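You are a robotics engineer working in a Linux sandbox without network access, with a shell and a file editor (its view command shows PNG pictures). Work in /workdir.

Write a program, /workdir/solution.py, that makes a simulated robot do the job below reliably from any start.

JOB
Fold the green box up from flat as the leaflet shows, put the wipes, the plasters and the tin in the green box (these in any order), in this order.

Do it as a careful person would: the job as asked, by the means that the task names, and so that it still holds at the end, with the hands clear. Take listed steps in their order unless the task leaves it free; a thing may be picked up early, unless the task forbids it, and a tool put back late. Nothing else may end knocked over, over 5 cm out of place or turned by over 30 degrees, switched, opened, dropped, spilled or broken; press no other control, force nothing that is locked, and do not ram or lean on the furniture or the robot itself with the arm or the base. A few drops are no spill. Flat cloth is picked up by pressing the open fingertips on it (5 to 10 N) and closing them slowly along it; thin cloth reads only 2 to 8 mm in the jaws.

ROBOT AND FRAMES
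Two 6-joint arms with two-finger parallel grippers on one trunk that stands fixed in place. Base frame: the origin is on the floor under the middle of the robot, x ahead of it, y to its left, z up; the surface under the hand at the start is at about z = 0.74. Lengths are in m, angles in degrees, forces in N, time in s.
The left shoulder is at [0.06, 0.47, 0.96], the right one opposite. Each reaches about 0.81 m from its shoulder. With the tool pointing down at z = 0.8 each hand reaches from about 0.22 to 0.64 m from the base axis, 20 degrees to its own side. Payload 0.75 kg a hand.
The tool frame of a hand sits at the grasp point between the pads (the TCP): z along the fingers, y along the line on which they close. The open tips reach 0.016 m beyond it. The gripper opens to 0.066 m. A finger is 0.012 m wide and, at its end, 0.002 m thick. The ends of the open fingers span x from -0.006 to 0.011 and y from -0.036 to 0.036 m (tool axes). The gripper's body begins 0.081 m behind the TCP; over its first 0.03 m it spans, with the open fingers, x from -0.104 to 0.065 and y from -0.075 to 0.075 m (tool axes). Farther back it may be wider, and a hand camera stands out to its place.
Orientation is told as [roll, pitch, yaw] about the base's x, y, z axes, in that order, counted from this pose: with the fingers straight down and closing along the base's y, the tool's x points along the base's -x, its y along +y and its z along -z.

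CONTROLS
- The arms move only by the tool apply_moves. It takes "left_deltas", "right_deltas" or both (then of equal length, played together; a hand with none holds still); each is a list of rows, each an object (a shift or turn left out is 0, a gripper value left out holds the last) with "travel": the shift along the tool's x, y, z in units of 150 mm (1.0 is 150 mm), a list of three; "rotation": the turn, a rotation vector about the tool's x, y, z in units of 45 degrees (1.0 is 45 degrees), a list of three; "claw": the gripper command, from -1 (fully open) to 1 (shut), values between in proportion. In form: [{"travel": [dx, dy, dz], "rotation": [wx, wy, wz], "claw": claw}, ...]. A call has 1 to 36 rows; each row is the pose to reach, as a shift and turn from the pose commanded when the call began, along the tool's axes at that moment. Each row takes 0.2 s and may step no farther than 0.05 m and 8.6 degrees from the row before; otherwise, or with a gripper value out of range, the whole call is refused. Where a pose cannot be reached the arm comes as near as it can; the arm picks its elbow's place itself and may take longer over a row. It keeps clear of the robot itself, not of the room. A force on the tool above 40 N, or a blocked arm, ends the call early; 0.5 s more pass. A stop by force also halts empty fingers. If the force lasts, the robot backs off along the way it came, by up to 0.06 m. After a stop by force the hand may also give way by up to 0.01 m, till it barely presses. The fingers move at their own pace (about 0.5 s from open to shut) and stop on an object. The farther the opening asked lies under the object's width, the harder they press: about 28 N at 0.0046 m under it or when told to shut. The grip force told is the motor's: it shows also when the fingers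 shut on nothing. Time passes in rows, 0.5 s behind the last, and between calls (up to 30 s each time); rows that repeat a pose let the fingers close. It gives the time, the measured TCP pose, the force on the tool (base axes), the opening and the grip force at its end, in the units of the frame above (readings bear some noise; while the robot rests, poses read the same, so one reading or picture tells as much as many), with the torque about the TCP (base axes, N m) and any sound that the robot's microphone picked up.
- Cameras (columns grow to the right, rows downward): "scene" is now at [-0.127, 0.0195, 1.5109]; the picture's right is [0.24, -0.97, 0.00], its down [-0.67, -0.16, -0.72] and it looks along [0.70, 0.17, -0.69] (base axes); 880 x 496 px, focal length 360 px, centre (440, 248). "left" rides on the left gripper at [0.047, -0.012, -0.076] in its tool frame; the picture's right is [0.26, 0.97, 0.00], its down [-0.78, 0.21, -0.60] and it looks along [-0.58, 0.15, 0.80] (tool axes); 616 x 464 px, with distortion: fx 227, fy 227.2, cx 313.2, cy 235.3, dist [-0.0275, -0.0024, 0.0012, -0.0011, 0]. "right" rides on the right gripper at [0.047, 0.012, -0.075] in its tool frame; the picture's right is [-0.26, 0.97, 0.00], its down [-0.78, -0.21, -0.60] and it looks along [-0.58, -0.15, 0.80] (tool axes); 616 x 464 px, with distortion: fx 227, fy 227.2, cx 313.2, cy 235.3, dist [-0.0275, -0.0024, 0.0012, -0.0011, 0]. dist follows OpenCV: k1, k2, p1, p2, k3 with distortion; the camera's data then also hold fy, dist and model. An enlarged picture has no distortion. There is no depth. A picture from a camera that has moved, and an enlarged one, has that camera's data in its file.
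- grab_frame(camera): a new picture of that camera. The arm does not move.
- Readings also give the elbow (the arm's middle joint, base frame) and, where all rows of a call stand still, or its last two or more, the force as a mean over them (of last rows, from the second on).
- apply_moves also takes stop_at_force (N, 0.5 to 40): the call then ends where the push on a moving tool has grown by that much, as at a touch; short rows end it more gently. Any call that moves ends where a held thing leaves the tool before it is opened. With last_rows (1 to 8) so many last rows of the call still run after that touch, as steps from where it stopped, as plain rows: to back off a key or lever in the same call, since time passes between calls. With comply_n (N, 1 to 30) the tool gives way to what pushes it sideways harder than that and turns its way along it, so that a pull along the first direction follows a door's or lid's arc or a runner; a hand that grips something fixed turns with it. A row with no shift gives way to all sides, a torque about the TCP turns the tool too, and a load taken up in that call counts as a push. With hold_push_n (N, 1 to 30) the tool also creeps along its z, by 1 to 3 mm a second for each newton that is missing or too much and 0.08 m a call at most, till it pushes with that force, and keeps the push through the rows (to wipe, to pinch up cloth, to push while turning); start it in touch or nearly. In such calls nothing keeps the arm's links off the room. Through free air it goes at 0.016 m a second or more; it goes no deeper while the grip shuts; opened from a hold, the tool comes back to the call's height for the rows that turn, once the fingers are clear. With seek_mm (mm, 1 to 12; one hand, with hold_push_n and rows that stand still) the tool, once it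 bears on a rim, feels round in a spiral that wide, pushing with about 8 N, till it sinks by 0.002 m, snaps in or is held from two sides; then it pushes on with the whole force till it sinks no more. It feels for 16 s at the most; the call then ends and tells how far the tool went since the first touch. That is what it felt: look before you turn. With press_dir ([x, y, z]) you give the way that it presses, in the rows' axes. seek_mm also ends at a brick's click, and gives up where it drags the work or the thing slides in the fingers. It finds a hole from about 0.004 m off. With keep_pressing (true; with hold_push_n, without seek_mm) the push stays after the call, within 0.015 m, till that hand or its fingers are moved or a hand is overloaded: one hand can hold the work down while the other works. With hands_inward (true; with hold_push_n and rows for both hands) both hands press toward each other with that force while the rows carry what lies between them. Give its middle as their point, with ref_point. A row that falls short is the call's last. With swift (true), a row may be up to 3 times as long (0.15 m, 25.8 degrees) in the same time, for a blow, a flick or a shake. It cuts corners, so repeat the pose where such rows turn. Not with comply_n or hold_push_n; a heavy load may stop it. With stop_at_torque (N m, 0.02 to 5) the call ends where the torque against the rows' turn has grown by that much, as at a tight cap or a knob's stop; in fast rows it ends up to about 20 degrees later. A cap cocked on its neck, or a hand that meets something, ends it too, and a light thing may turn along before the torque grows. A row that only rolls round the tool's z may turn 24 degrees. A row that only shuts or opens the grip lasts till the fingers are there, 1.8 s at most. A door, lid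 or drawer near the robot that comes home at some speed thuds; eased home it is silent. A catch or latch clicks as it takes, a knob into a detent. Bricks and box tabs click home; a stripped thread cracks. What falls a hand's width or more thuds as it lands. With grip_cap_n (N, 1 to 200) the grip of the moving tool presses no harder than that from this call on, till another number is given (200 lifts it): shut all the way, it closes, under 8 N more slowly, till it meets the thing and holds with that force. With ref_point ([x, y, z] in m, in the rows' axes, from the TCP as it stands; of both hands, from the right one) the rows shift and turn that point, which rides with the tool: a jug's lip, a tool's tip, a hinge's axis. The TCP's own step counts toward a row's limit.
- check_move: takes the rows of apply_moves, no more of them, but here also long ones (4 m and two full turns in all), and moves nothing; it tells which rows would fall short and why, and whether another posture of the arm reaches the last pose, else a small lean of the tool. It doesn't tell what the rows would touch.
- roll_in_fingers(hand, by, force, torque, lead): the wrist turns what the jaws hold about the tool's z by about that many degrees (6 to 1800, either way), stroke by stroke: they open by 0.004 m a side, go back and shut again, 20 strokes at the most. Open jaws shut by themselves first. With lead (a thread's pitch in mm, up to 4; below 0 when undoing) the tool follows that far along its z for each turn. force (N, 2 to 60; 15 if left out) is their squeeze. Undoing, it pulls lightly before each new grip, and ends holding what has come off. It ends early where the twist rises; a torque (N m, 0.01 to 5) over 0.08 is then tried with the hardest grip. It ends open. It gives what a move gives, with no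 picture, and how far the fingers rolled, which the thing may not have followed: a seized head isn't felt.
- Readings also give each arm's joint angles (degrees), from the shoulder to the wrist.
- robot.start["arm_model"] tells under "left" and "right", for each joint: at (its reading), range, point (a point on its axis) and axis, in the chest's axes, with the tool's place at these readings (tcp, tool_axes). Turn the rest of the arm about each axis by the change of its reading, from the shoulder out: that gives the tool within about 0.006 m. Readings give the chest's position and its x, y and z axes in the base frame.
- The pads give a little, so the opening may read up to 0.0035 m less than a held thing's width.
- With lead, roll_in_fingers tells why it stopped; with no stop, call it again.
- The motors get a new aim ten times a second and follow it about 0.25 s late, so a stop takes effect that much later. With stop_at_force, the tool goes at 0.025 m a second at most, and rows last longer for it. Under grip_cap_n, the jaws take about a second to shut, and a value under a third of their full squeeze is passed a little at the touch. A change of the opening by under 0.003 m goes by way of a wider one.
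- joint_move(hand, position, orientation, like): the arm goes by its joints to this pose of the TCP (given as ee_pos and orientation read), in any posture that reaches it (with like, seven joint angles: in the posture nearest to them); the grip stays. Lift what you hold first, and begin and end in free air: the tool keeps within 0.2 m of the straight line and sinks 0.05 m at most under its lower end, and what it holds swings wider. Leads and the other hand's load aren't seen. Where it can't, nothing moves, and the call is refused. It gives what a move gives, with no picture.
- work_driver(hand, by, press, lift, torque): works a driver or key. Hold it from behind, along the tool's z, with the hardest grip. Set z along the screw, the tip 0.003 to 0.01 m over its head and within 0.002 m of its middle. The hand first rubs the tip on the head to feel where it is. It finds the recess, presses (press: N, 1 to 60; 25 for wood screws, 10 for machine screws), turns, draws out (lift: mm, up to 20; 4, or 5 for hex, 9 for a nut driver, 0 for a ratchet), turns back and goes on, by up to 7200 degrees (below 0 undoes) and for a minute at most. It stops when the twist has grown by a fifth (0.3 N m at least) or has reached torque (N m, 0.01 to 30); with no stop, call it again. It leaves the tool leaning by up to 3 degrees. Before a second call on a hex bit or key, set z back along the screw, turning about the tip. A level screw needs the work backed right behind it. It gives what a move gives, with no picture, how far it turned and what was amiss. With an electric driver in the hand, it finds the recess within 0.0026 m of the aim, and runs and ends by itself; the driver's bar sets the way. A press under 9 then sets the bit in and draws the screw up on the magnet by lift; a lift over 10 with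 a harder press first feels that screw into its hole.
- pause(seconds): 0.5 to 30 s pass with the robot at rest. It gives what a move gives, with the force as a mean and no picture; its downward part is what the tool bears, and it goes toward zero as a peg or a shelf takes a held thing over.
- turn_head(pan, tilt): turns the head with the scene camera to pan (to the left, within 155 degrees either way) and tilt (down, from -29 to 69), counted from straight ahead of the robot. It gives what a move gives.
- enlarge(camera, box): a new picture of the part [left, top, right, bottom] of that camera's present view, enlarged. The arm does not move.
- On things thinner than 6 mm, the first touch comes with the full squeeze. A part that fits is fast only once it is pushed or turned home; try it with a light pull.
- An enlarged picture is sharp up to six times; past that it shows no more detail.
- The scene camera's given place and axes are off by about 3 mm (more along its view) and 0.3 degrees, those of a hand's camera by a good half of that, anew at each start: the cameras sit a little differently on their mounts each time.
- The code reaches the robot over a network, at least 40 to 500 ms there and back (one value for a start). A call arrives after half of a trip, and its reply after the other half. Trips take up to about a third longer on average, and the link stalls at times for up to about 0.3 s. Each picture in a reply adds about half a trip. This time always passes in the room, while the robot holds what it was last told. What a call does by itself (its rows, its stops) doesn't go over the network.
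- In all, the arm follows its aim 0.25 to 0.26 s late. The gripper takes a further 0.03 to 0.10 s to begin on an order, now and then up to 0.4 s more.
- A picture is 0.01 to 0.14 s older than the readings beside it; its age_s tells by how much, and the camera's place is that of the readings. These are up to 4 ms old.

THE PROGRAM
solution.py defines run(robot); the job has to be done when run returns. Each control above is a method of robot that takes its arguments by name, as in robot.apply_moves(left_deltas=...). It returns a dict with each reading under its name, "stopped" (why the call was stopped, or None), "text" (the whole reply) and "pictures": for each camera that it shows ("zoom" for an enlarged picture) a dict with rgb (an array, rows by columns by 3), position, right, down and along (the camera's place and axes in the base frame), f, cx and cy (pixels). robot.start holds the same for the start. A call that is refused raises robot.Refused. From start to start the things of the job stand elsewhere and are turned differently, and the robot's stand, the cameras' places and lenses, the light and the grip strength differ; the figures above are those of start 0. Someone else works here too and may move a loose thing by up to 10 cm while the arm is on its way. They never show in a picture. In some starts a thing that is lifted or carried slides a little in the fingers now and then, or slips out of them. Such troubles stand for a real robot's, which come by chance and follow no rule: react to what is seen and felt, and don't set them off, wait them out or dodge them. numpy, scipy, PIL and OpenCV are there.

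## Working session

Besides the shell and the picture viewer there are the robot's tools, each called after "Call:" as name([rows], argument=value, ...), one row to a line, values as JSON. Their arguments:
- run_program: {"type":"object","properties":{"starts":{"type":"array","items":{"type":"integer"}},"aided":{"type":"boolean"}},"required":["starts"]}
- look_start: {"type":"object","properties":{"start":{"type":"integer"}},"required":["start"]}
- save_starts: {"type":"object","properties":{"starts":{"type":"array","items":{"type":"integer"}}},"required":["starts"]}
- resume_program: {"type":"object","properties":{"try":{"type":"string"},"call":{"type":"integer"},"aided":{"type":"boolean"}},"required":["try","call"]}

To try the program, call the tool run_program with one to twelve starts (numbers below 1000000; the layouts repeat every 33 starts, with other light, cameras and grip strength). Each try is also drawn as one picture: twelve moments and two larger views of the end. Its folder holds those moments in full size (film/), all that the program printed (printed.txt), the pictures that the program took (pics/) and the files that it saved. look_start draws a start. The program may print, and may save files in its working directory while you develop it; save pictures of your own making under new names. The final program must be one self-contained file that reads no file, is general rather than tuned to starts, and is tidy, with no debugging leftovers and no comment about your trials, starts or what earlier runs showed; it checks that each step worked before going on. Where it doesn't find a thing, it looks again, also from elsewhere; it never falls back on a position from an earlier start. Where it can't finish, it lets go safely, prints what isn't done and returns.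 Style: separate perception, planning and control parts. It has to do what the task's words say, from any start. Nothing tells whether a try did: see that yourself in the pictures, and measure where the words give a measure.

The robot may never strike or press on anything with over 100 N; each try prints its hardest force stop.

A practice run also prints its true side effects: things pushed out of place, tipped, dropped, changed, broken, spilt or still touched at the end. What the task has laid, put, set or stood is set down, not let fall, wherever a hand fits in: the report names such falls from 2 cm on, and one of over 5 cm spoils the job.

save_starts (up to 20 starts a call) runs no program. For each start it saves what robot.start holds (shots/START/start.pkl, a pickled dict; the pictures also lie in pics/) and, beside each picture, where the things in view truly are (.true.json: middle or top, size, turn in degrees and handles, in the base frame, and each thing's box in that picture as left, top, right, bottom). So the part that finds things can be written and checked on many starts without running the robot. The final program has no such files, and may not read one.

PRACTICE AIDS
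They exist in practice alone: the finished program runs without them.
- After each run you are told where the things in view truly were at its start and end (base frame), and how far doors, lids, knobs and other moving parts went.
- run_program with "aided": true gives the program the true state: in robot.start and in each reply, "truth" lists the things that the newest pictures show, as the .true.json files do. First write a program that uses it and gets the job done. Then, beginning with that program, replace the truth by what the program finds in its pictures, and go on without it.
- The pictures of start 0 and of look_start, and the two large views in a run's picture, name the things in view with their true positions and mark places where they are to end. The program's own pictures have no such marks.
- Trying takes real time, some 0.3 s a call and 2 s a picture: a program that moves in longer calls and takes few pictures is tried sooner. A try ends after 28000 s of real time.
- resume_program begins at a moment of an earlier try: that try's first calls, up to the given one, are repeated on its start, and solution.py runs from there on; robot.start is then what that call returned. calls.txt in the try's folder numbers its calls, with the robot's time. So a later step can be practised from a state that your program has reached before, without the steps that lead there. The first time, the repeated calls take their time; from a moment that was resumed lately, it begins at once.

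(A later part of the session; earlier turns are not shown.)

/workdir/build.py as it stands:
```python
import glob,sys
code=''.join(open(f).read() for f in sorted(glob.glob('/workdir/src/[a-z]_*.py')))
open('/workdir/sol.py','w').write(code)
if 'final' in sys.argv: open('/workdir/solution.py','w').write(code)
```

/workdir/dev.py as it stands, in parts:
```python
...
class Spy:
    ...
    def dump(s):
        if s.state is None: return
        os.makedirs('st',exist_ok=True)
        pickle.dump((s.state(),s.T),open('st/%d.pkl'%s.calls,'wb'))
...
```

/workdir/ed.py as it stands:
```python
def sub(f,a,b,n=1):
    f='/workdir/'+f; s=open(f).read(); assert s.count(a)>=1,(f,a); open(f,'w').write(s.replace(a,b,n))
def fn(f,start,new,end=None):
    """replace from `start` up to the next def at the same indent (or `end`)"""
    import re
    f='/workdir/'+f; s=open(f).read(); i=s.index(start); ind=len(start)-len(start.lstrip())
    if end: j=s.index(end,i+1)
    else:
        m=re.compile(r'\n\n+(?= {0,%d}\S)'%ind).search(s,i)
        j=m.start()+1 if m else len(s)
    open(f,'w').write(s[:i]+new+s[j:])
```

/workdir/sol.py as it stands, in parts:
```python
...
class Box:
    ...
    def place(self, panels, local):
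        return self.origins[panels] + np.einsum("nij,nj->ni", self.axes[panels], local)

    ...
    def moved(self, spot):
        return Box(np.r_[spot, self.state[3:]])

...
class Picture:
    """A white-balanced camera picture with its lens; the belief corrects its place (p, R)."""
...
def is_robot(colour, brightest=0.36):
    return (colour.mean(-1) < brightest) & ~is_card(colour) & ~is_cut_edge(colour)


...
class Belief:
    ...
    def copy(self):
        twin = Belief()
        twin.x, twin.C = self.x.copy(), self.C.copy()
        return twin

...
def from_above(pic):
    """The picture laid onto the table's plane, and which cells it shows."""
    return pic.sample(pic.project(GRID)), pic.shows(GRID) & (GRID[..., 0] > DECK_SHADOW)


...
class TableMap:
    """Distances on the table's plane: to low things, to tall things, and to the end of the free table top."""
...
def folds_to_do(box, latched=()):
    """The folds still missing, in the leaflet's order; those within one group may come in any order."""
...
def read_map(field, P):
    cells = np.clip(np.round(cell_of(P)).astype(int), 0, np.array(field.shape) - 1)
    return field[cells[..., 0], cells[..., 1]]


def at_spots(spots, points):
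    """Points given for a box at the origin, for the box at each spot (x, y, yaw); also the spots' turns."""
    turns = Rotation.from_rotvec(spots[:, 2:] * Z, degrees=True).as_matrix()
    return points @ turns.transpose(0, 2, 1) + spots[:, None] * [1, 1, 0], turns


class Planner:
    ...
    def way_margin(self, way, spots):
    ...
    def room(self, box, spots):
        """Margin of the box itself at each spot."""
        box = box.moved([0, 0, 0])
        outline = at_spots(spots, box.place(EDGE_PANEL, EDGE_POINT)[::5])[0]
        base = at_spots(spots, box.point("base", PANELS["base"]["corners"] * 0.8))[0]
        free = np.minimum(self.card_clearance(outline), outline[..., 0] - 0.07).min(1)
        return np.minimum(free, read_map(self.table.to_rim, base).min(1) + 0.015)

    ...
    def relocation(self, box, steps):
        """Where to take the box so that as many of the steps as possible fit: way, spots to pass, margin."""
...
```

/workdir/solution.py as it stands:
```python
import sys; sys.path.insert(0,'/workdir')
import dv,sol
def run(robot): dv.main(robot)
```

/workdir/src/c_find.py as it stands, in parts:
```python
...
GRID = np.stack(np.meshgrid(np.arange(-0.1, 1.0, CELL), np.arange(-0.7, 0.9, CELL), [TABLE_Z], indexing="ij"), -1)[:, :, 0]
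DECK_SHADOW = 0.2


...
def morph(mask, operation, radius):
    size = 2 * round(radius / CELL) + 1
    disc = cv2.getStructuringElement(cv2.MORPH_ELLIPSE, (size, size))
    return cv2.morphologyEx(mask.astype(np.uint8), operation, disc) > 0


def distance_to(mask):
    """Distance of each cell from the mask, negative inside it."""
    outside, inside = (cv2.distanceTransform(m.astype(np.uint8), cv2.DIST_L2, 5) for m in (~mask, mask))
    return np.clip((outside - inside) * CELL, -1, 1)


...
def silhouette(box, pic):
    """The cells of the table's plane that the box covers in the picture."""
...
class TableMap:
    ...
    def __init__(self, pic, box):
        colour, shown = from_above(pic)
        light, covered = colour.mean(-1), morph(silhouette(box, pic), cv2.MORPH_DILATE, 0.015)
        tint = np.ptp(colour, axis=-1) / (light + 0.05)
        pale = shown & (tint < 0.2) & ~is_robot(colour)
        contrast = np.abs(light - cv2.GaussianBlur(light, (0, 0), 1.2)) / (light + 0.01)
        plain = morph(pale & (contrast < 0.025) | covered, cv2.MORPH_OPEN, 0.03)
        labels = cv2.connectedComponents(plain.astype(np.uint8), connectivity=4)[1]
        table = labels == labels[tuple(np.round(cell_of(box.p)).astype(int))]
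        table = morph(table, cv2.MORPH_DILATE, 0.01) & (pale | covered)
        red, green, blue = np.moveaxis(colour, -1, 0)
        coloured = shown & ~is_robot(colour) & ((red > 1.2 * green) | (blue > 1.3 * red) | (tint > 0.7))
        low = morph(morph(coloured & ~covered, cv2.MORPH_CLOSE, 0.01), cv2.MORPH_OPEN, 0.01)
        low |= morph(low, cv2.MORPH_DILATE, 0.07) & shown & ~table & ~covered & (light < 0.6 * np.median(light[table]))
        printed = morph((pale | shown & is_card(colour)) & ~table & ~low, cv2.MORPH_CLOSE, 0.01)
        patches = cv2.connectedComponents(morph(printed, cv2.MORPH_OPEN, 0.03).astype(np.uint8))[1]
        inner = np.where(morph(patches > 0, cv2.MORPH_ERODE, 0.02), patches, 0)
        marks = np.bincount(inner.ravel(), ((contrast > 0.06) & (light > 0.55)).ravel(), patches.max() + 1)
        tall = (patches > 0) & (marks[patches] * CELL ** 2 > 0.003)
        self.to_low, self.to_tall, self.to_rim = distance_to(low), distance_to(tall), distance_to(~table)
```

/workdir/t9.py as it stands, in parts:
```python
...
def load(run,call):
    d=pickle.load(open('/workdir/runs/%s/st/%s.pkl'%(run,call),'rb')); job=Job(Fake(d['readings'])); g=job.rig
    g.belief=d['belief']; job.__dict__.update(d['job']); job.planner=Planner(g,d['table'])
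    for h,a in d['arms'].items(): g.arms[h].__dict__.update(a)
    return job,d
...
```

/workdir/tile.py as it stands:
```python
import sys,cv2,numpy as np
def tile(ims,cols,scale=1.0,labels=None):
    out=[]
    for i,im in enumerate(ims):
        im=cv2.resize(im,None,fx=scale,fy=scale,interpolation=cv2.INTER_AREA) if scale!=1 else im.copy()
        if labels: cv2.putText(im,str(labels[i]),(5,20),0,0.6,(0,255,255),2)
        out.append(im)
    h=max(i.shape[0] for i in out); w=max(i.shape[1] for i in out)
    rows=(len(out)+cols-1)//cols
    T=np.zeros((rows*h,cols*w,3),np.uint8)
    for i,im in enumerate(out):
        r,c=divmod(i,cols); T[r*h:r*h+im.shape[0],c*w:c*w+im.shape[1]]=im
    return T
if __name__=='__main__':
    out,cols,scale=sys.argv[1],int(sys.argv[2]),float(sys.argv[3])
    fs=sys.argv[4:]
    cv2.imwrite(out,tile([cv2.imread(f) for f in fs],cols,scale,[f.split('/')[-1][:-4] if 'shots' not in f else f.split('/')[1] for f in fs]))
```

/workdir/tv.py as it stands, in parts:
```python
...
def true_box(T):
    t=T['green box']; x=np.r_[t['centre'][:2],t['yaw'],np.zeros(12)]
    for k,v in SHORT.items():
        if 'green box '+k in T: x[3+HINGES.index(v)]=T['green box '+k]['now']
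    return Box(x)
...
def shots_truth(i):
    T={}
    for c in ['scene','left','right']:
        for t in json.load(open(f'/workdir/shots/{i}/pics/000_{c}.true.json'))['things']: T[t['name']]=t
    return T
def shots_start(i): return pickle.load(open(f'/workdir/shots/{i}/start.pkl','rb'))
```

View /workdir/v/a.png

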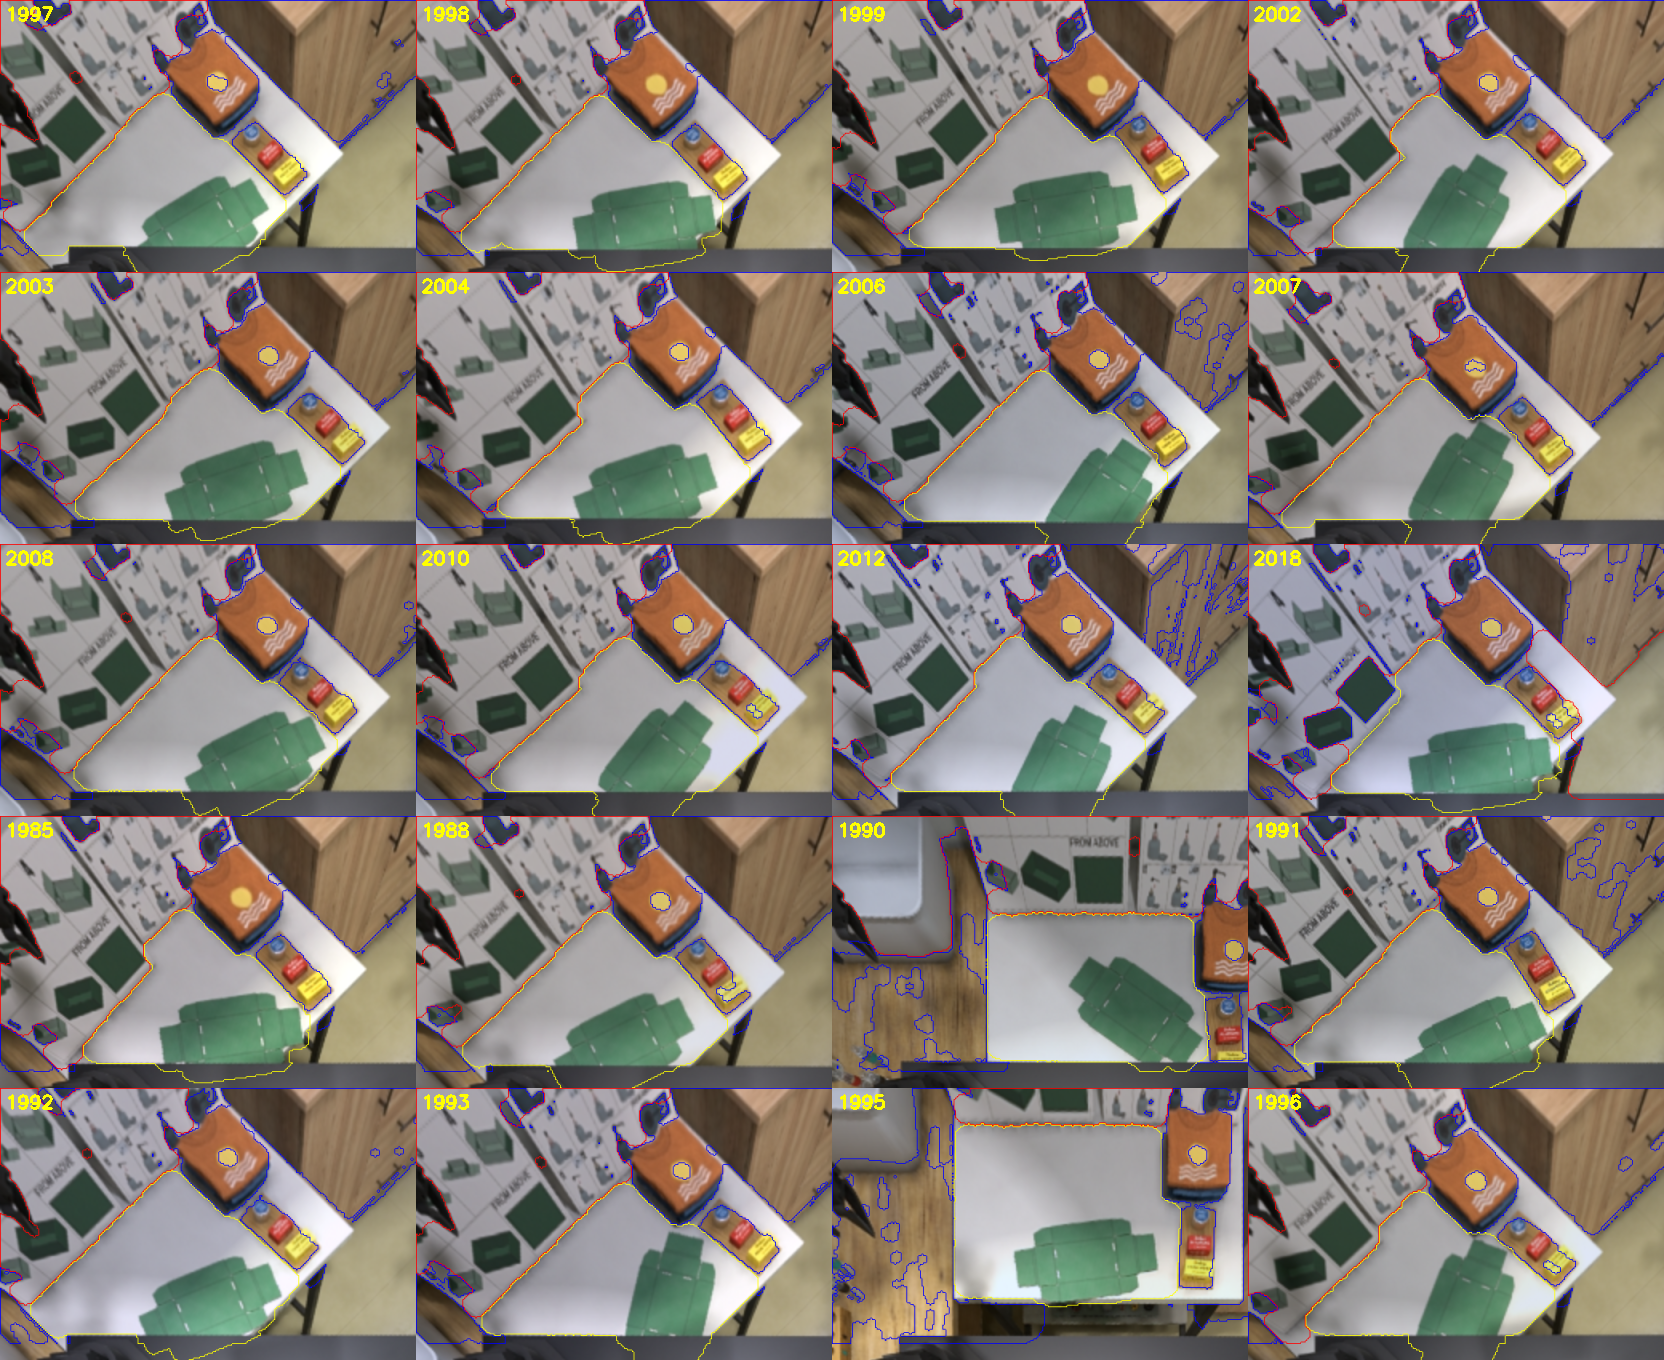

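```bash
cd /workdir; awk '$1>=359 && $1<=382' runs/099_start2004/trace.txt | cut -c1-150; cat > t10.py <<'EOF'
from t9 import *
job,d=load('099_start2004',359); P=job.planner; box=job.box
print(d['T'].get('box leaflet'))
groups=folds_to_do(box,[]); steps=[x for g in groups for x in g]
way,path,better=P.relocation(box,steps); print(way.options,way.axes[-1].round(2))
for spot in path:
    b=box.moved(spot); pts=b.place(EDGE_PANEL,EDGE_POINT); tall=read_map(P.table.to_tall,pts); k=tall.argmin()
    p,turns=at_spots(spot[None],way.points); R=turns[:,None]@way.axes
    parts=(p[...,None,:]+HAND_PARTS[:,:3]@np.swapaxes(R,-1,-2))[0,-1]; ht=read_map(P.table.to_tall,parts)-HAND_PARTS[:,3]
    print((spot*[1e3,1e3,1]).round(),'room %.0f'%(P.room(box,spot[None])[0]*1e3),list(PANELS)[EDGE_PANEL[k]],(pts[k]*1e3).round(),'tall %.0f'%(tall[k]*1e3),'way %.0f'%(P.way_margin(way,spot[None])[0]*1e3),'hand-tall %.0f'%(ht.min()*1e3),ht.argmin(),(parts[ht.argmin()]*1e3).round())
EOF
python3 t10.py; sed -n 359,384p runs/099_start2004/calls.txt | tr '\n' ';'; ls runs/099_start2004/pics | grep png | awk -F_ '$1>380 && $1<470' | tr '\n' ' '
```

```text
360 l [393.6 214.2 844.3] w29.9 g0 F2,-2,-1 (495,161,-112) F63 LF76 RF76 B74 LB77 RB77 Lo45 
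363 l [398.4 209.8 854.9] w29.9 g0 F-1,2,1 (495,161,-112) F63 LF76 RF76 B74 LB77 RB77 Lo45 
364 l [404.9 206.3 814.9] w29.9 g0 F-2,2,2 (495,161,-112) F63 LF76 RF76 B74 LB77 RB77 Lo45 
365 l [430.3 195.9 773.3] w29.9 g0 F-2,2,1 (495,161,-112) F63 LF76 RF76 B74 LB77 RB77 Lo45 
366 l [430.3 197.  772.8] w1.5 g33 F-2,1,0 (499,159,-112) F62 LF76 RF76 B74 LB77 RB77 Lo45 
367 l [430.2 197.  772.3] w1.6 g33 F2,-4,-2 (368,359,-55 T2) F59 LF83 RF76 B73 LB86 RB77 Lo79 Li3 
368 l [305.1 322.  775.6] w30.0 g0 F-0,0,0 (386,335,-58) F60 LF77 RF76 B73 LB79 RB77 Lo62 
369 l [305.1 321.6 775.8] w30.0 g0 F-0,-0,-2 (391,328,-58) F60 LF77 RF76 B73 LB78 RB77 Lo58 
372 l [274.2 301.8 843.2] w30.0 g0 F1,0,-2 (391,328,-58) F60 LF77 RF76 B73 LB78 RB77 Lo58 
373 l [262.2 292.8 867.8] w65.6 g0 F0,1,-1 (391,328,-58) F60 LF77 RF76 B73 LB78 RB77 Lo58 
374 l [261.8 292.3 868.3] w65.6 g0 F1,-2,0 (391,328,-58) F60 LF77 RF76 B73 LB78 RB77 Lo58 
375 l [261.  293.1 868.5] w65.6 g0 F0,0,-2 (391,328,-58) F60 LF77 RF76 B73 LB78 RB77 Lo58 
376 l [262.3 293.1 887.9] w65.6 g0 F0,-0,-2 (391,328,-58) F60 LF77 RF76 B73 LB78 RB77 Lo58 
381 l [ 269.4  499.7 1060.2] w65.6 g0 F0,-0,2 (391,328,-58) F60 LF77 RF76 B73 LB78 RB77 Lo58 
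{'name': 'box leaflet', 'centre': [0.456, 0.577, 0.873], 'size': [0.42, 0.193, 0.265], 'yaw': -48.0, 'tilt': 0, 'foot_top_z': [0.74, 1.005]}
{'wall': 'F'} [[-1.    0.    0.  ]
 [ 0.    0.87  0.49]
 [ 0.    0.49 -0.87]]
[ 504.  166. -112.] room 21 Li [522. 359. 821.] tall 25 way 11 hand-tall 143 1 [398. 272. 853.]
[ 489.  166. -112.] room 28 Li [511. 360. 823.] tall 27 way 11 hand-tall 153 1 [383. 272. 853.]
[ 474.  171. -107.] room 29 Li [510. 359. 825.] tall 27 way 19 hand-tall 174 1 [359. 267. 853.]
[459. 181. -97.] room 21 Li [524. 364. 825.] tall 20 way 34 hand-tall 188 2 [373. 192. 867.]
[449. 196. -87.] room 21 Li [494. 386. 823.] tall 18 way 48 hand-tall 197 5 [393. 194. 804.]
[439. 211. -82.] room 29 Li [470. 402. 821.] tall 29 way 53 hand-tall 192 2 [353. 200. 867.]
[429. 226. -77.] room 38 Li [444. 419. 821.] tall 33 way 58 hand-tall 193 5 [375. 214. 804.]
[419. 241. -72.] room 40 Li [413. 436. 823.] tall 42 way 63 hand-tall 191 5 [366. 224. 804.]
[409. 256. -62.] room 16 Li [378. 439. 812.] tall 64 way 64 hand-tall 191 5 [360. 230. 804.]
[404. 271. -57.] room 21 Lo [381. 424. 776.] tall 74 way 65 hand-tall 187 5 [357. 241. 804.]
[399. 286. -52.] room 35 B [409. 395. 798.] tall 74 way 68 hand-tall 180 5 [355. 252. 804.]
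[399. 301. -52.] room 43 B [413. 405. 798.] tall 63 way 68 hand-tall 170 5 [355. 267. 804.]
[399. 316. -52.] room 53 B [413. 420. 798.] tall 53 way 68 hand-tall 161 5 [355. 282. 804.]
[399. 331. -52.] room 42 B [413. 435. 798.] tall 42 way 68 hand-tall 152 5 [355. 297. 804.]
[394. 346. -52.] room 35 B [408. 450. 798.] tall 35 way 63 hand-tall 147 5 [350. 312. 804.]
[384. 361. -52.] room 35 B [398. 465. 798.] tall 33 way 53 hand-tall 142 5 [340. 327. 804.]
[369. 376. -52.] room 36 B [398. 460. 798.] tall 36 way 38 hand-tall 142 5 [325. 342. 804.]
359 601.3 s apply_moves;360 601.7 s enlarge;361 602.2 s grab_frame;362 603.8 s apply_moves;363 605.5 s apply_moves;364 606.5 s apply_moves;365 607.8 s apply_moves;366 614.3 s apply_moves;367 616.0 s apply_moves;368 617.6 s apply_moves;369 618.0 s enlarge;370 618.6 s grab_frame;371 620.1 s apply_moves;372 621.4 s apply_moves;373 622.6 s apply_moves;374 623.6 s apply_moves;375 626.7 s apply_moves;376 627.8 s joint_move;377 629.2 s turn_head;378 629.5 s grab_frame;379 630.2 s enlarge;380 633.0 s apply_moves;381 633.4 s grab_frame;382 637.5 s apply_moves;383 637.9 s enlarge;384 638.5 s grab_frame;381_left.png 390_zoom.png 391_left.png 393_zoom.png 394_left.png 403_zoom.png 404_left.png 406_zoom.png 407_left.png 416_zoom.png 417_left.png 425_scene.png 426_zoom.png 428_left.png 430_zoom.png 431_left.png 440_zoom.png 441_left.png 443_zoom.png 444_left.png 454_zoom.png 455_left.png 458_zoom.png 459_left.png 469_zoom.png 
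```

```bash
cd /workdir; python3 lk.py show 099_start2004:346 099_start2004:359 099_start2004:362 099_start2004:371 2>&1 | tail -4; cat > t13.py <<'EOF'
from t9 import *
import glob,os
for run in sorted(glob.glob('runs/099*')+glob.glob('runs/097*')):
    run=os.path.basename(run); cs=sorted(int(os.path.basename(f)[:-4]) for f in glob.glob('/workdir/runs/%s/st/*.pkl'%run))
    job,d=load(run,cs[3]); m=job.planner.table; out=[]
    for n in ('box leaflet','soap pump leaflet'):
        t=d['T'].get(n)
        if t:
            R=rot(Z,t['yaw']); P=np.array(t['centre'])+np.c_[np.linspace(-0.5,0.5,7)*t['size'][0],np.full(7,-t['size'][1]/2),np.zeros(7)]@R.T
            out.append('%s %s'%(n[:3],(read_map(m.to_tall,P)*1e3).round().astype(int)))
    print(run[-4:],*out)
EOF
python3 t13.py
```

```text
099_start2004:346 s235 d0.07 set() err 7.9 5.2 -0.3 Lo-4 Li+4 Ri+4
099_start2004:359 s219 d0.10 set() err 9.0 5.2 -0.4 F-3 B+3 Lo-6 Li+4 Ri+4
099_start2004:362 s230 d0.09 set() err 8.2 5.5 -0.3 F-3 B+3 Lo-5 Li+4 Ri+4
099_start2004:371 s-32 d1.39 {'RF', 'LB', 'RB', 'R', 'L'} err -15.1 48.3 0.3 F-3 B+7 LB-3 Lo-20
1985 box [ -7 -10   5  11   5   5  20]
1988 box [ 7 -5 -7 -7 -5 -7 -5]
1990 box [16  7 15 10 15 11 14]
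1991 box [16  7  7  5 11 11 14]
1992 box [20 14 14 11  7 14 14]
1993 box [15 11 11 11 11 11 11]
1995
1996 box [-26 -10  11  11  14  11  21]
1997 box [11  5  7  7 11  7  7]
1998 box [ 5 -7 -5 -5  5  5  7]
1999 box [  5 -11  -5  -5  -5  -5  10]
2002 box [-15 -25   5  11   7   7  25]
2003 box [ 5  7 -5 -7 -5 -7  5]
2004 box [ 5 18 18 18 14 16 30]
2006 box [ 10 -15 -11 -11 -11 -11  -7]
2007 box [11 11  5  5  5  5 14] soa [ 7  7  5  5 42 65 74]
2008 box [10  7  7  7  5  7  5]
2010 box [ 5  7 11  5 11  7 15]
2012 box [-5 11 11 11 11 14 25]
2018 box [-14 -10 -11  38 106 111  66]
```

View /workdir/v/a.png

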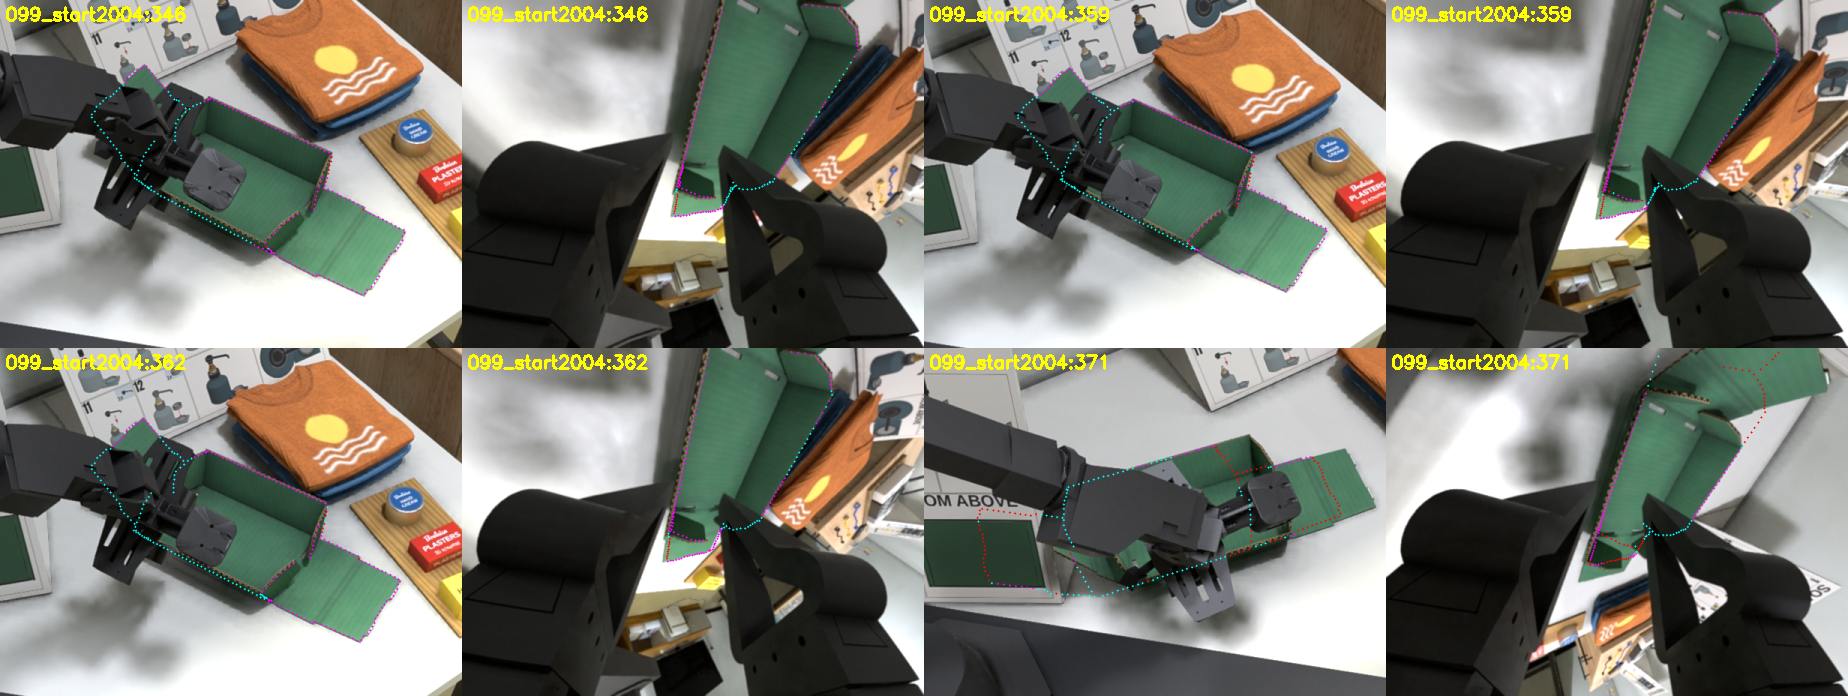

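Call:
save_starts(starts=[5000,5001,5002,5003,5004,5005,5006,5007,5008,5009,5010,5011,5012,5013,5014,5015,5016,5017,5018,5019])

```text
shots/5000: start.pkl, pics/000_scene.true.json, pics/000_right.true.json, pics/000_left.true.json
shots/5001: start.pkl, pics/000_scene.true.json, pics/000_right.true.json, pics/000_left.true.json
shots/5002: start.pkl, pics/000_scene.true.json, pics/000_right.true.json, pics/000_left.true.json
shots/5003: start.pkl, pics/000_scene.true.json, pics/000_right.true.json, pics/000_left.true.json
shots/5004: start.pkl, pics/000_scene.true.json, pics/000_right.true.json, pics/000_left.true.json
shots/5005: start.pkl, pics/000_scene.true.json, pics/000_right.true.json, pics/000_left.true.json
shots/5006: start.pkl, pics/000_scene.true.json, pics/000_right.true.json, pics/000_left.true.json
shots/5007: start.pkl, pics/000_scene.true.json, pics/000_right.true.json, pics/000_left.true.json
shots/5008: start.pkl, pics/000_scene.true.json, pics/000_right.true.json, pics/000_left.true.json
shots/5009: start.pkl, pics/000_scene.true.json, pics/000_right.true.json, pics/000_left.true.json
shots/5010: start.pkl, pics/000_scene.true.json, pics/000_right.true.json, pics/000_left.true.json
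shots/5011: start.pkl, pics/000_scene.true.json, pics/000_right.true.json, pics/000_left.true.json
shots/5012: start.pkl, pics/000_scene.true.json, pics/000_right.true.json, pics/000_left.true.json
shots/5013: start.pkl, pics/000_scene.true.json, pics/000_right.true.json, pics/000_left.true.json
shots/5014: start.pkl, pics/000_scene.true.json, pics/000_right.true.json, pics/000_left.true.json
shots/5015: start.pkl, pics/000_scene.true.json, pics/000_right.true.json, pics/000_left.true.json
shots/5016: start.pkl, pics/000_scene.true.json, pics/000_right.true.json, pics/000_left.true.json
shots/5017: start.pkl, pics/000_scene.true.json, pics/000_right.true.json, pics/000_left.true.json
shots/5018: start.pkl, pics/000_scene.true.json, pics/000_right.true.json, pics/000_left.true.json
shots/5019: start.pkl, pics/000_scene.true.json, pics/000_right.true.json, pics/000_left.true.json
```

```bash
cd /workdir; cat > t14.py <<'EOF'
from t9 import *
import glob,os,json
from tile import tile
def cases():
    if os.path.exists('v/cases.pkl'): return pickle.load(open('v/cases.pkl','rb'))
    out=[]
    for run in sorted(glob.glob('runs/09[1479]*')):
        cs=sorted(int(os.path.basename(f)[:-4]) for f in glob.glob(run+'/st/*.pkl'))
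        if len(cs)<4: continue
        T=pickle.load(open(run+'/st/%d.pkl'%cs[0],'rb'))['T']; T2=pickle.load(open(run+'/st/%d.pkl'%cs[3],'rb'))['T']
        fs=[f for f in sorted(glob.glob(run+'/pics/*_scene.png')) if not os.path.basename(f).startswith('000')]
        j=json.load(open(fs[0][:-4]+'.json')); j['rgb']=cv2.imread(fs[0])[...,::-1]
        out.append((run.split('start')[1],j,{**T2,**T}))
    for i in range(5000,5020): out.append((str(i),shots_start(i)['pictures']['scene'],shots_truth(i)))
    pickle.dump(out,open('v/cases.pkl','wb')); return out
def show(pic,m,extra=None):
    col,sh=from_above(pic); im=np.clip(col*150,0,255).astype(np.uint8)[...,::-1].copy()
    if extra is not None: im[extra]=im[extra]//2+np.uint8([127,0,127])
    im=cv2.resize(im,None,fx=2,fy=2)
    for f,cc in ((m.to_low,(255,0,0)),(m.to_tall,(0,0,255)),(m.to_rim,(0,255,255))):
        k=cv2.resize((f<0 if cc!=(0,255,255) else f>0).astype(np.uint8),None,fx=2,fy=2,interpolation=cv2.INTER_NEAREST)
        cv2.drawContours(im,cv2.findContours(k,cv2.RETR_LIST,cv2.CHAIN_APPROX_NONE)[0],-1,cc,2 if cc==(0,0,255) else 1)
    return im[::-1,::-1][:340,:560].copy()
if __name__=='__main__':
    ims=[];labs=[]
    for name,j,T in cases():
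        pic=Picture(j,'scene'); m=TableMap(pic,true_box(T)); t=T.get('box leaflet'); e=''
        if t:
            R=rot(Z,t['yaw']); P=np.array(t['centre'])+np.c_[np.linspace(-0.5,0.5,7)*t['size'][0],np.full(7,-t['size'][1]/2),np.zeros(7)]@R.T
            e=(read_map(m.to_tall,P)*1e3).round().astype(int)
        g=min(read_map(m.to_tall,np.array(T[n]['centre'])) for n in GOODS if n in T)
        print(name,e,'goods %.0f'%(g*1e3),end=' | ')
        if name in sys.argv or 'all' in sys.argv: ims.append(show(pic,m,getattr(m,'extra',None))); labs.append(name)
    if ims: cv2.imwrite('v/a.png',tile(ims,6 if len(ims)>16 else 4,0.55 if len(ims)>16 else 0.8,labs))
EOF
python3 t14.py all
```

```text
10 [14 10  5 10  5  7  5] goods 314 | 14 [11 11 11  7  7  7 15] goods 339 | 20 [-5  5  7  7  5  7 11] goods 319 | 25 [ 5 -7  7  5  5  5  5] goods 302 | 31 [14 11  7 11  7  7 20] goods 322 | 7 [ 5 10  7  7  7  5 16] goods 333 | 34 [  5 -32   7  14  14  18  21] goods 334 | 35 [ 10 -42 -10  -5   5  -7   5] goods 340 | 37 [-14   5   5   5   5  -5  -5] goods 293 | 43 [10 10 10 10 10 10 10] goods 320 | 54 [ 5 -5 -5 -5 -5  5  5] goods 312 | 62 [-31   5   5   7  11  11  20] goods 328 | 1985 [ -7 -10   5  11   5   5  20] goods 318 | 1988 [ 7 -5 -7 -7 -5 -7 -5] goods 308 | 1990 [16  7 15 10 15 11 14] goods 324 | 1991 [16  7  7  5 11 11 14] goods 320 | 1992 [20 14 14 11  7 14 14] goods 314 | 1993 [15 11 11 11 11 11 11] goods 311 | 1995  goods 332 | 1996 [-26 -10  11  11  14  11  21] goods 331 | 1997 [11  5  7  7 11  7  7] goods 313 | 1998 [ 5 -7 -5 -5  5  5  7] goods 318 | 1999 [  5 -11  -5  -5  -5  -5  10] goods 312 | 2002 [-15 -25   5  11   7   7  25] goods 313 | 2003 [ 5  7 -5 -7 -5 -7  5] goods 313 | 2004 [ 5 18 18 18 14 16 30] goods 328 | 2006 [ 10 -15 -11 -11 -11 -11  -7] goods 297 | 2007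 [11 11  5  5  5  5 14] goods 329 | 2008 [10  7  7  7  5  7  5] goods 300 | 2010 [ 5  7 11  5 11  7 15] goods 313 | 2012 [-5 11 11 11 11 14 25] goods 326 | 2018 [-14 -10 -11  38 106 111  66] goods 50 | 5000  goods 293 | 5001  goods 391 | 5002  goods 313 | 5003  goods 407 | 5004  goods 311 | 5005  goods 312 | 5006  goods 417 | 5007  goods 346 | 5008  goods 377 | 5009  goods 384 | 5010 [ 10  -5  11   5 -18 -20  11] goods 329 | 5011  goods 348 | 5012  goods 343 | 5013  goods 316 | 5014  goods 324 | 5015  goods 325 | 5016  goods 327 | 5017  goods 306 | 5018  goods 353 | 5019  goods 350 | 
```

View /workdir/v/a.png

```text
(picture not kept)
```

```bash
cd /workdir; cat > e1.py <<'EOF'
from ed import *
sub('src/c_find.py','''        light, covered = colour.mean(-1), morph(silhouette(box, pic), cv2.MORPH_DILATE, 0.015)
''','''        covered = morph(silhouette(box, pic), cv2.MORPH_DILATE, 0.015)
        white = np.median(colour[morph(covered, cv2.MORPH_DILATE, 0.04) & ~covered & shown], 0)
        colour = colour * white.mean() / white
        light = colour.mean(-1)
''')
sub('src/c_find.py','''        self.to_low, self.to_tall, self.to_rim = distance_to(low), distance_to(tall), distance_to(~table)''','''        self.to_low, self.to_tall, self.to_rim = distance_to(low), distance_to(tall) - WHITE_MARGIN, distance_to(~table)''')
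sub('src/c_find.py','DECK_SHADOW = 0.2','DECK_SHADOW = 0.2\nWHITE_MARGIN = 0.02  # the unprinted foot of a leaflet looks like the table')
EOF
python3 e1.py; python3 build.py; cat > t15.py <<'EOF'
from t14 import *
for name,j,T in cases():
    pic=Picture(j,'scene'); box=true_box(T); colour,shown=from_above(pic)
    covered = morph(silhouette(box, pic), cv2.MORPH_DILATE, 0.015)
    white = np.median(colour[morph(covered, cv2.MORPH_DILATE, 0.04) & ~covered & shown], 0); colour=colour*white.mean()/white
    tint=np.ptp(colour,axis=-1)/(colour.mean(-1)+0.05)
    fl=shown&(GRID[...,1]<-0.4)&(GRID[...,0]<0.5)&~is_robot(colour)
    print(name,'%.2f'%(white[2]/white[0]),'%.2f'%np.median(tint[fl]) if fl.any() else '',end=' | ')
EOF
python3 t15.py; echo; python3 t14.py 2018 1992 2010 2012 2006 5018 2004 1995
```

```text
10 1.00 0.45 | 14 1.00 0.30 | 20 1.01 0.30 | 25 1.03 0.31 | 31 1.00 0.31 | 7 1.01 0.46 | 34 1.00 0.31 | 35 1.03 0.30 | 37 1.01 0.30 | 43 1.01 0.44 | 54 1.00 0.31 | 62 1.05 0.29 | 1985 1.00 0.30 | 1988 0.99 0.29 | 1990 1.01 0.46 | 1991 1.02 0.30 | 1992 1.07 0.30 | 1993 1.05 0.30 | 1995 1.00 0.47 | 1996 1.01 0.29 | 1997 1.00 0.29 | 1998 0.99 0.30 | 1999 1.00 0.30 | 2002 1.02 0.29 | 2003 1.00 0.29 | 2004 1.00 0.29 | 2006 1.06 0.30 | 2007 1.00 0.31 | 2008 1.01 0.29 | 2010 1.00 0.31 | 2012 1.08 0.27 | 2018 1.13 0.28 | 5000 1.01 0.29 | 5001 0.99 0.28 | 5002 1.00 0.29 | 5003 1.00 0.30 | 5004 1.01 0.29 | 5005 1.11 0.30 | 5006 1.00 0.30 | 5007 1.02 0.32 | 5008 1.01 0.30 | 5009 0.87 0.16 | 5010 1.00 0.32 | 5011 0.96 0.22 | 5012 1.00 0.29 | 5013 0.97 0.30 | 5014 0.99 0.25 | 5015 1.02 0.28 | 5016 1.02 0.28 | 5017 0.99 0.27 | 5018 1.03 0.28 | 5019 1.02 0.30 | 
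10 [ -6 -10 -15 -10 -15 -13 -15] goods 294 | 14 [ -9  -9  -9 -13 -13 -13  -5] goods 319 | 20 [-25 -15 -13 -13 -15 -13  -9] goods 299 | 25 [-15 -27 -13 -15 -15 -15 -15] goods 282 | 31 [ -6  -9 -13  -9 -13 -13   0] goods 302 | 7 [-15 -10 -13 -13 -13 -15  -4] goods 313 | 34 [-15 -52 -13  -6  -6  -2   1] goods 314 | 35 [-10 -62 -30 -25 -15 -27 -15] goods 320 | 37 [-34 -15 -15 -15 -15 -25 -25] goods 273 | 43 [-10 -10 -10 -10 -10 -10 -10] goods 300 | 54 [-15 -25 -25 -25 -25 -15 -15] goods 292 | 62 [-51 -15 -15 -13  -9  -9   0] goods 308 | 1985 [-27 -30 -15  -9 -15 -15   0] goods 298 | 1988 [-13 -25 -27 -27 -25 -27 -25] goods 288 | 1990 [ -4 -13  -5 -10  -5  -9  -6] goods 304 | 1991 [ -4 -13 -13 -15  -9  -9  -6] goods 300 | 1992 [  0  -6  -6  -9 -13  -6  -6] goods 294 | 1993 [-5 -9 -9 -9 -9 -9 -9] goods 291 | 1995  goods 312 | 1996 [-46 -30  -9  -9  -6  -9   1] goods 311 | 1997 [ -9 -15 -13 -13  -9 -13 -13] goods 293 | 1998 [-15 -27 -25 -25 -15 -15 -13] goods 298 | 1999 [-15 -31 -25 -25 -25 -25 -10] goods 292 | 2002 [-35 -45 -15  -9 -13 -13   5] goods 293 | 2003 [-15 -13 -25 -27 -25 -27 -15] goods 293 | 2004 [-15  -2  -2  -2  -6  -4  10] goods 308 | 2006 [-10 -35 -31 -31 -31 -31 -27] goods 277 | 2007 [ -9  -9 -15 -15 -15 -15  -6] goods 309 | 2008 [-10 -13 -13 -13 -15 -13 -15] goods 280 | 2010 [-15 -13  -9 -15  -9 -13  -5] goods 293 | 2012 [-25  -9  -9  -9  -9  -6   5] goods 306 | 2018 [-34 -30 -31 -25 -27 -25  -5] goods 291 | 5000  goods 273 | 5001  goods 371 | 5002  goods 293 | 5003  goods 387 | 5004  goods 291 | 5005  goods 292 | 5006  goods 393 | 5007  goods 326 | 5008  goods 354 | 5009  goods 24 | 5010 [-10 -25  -9 -15 -38 -40  -9] goods 309 | 5011  goods 328 | 5012  goods 323 | 5013  goods 296 | 5014  goods 304 | 5015  goods 305 | 5016  goods 307 | 5017  goods 286 | 5018  goods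 333 | 5019  goods 330 | 
```

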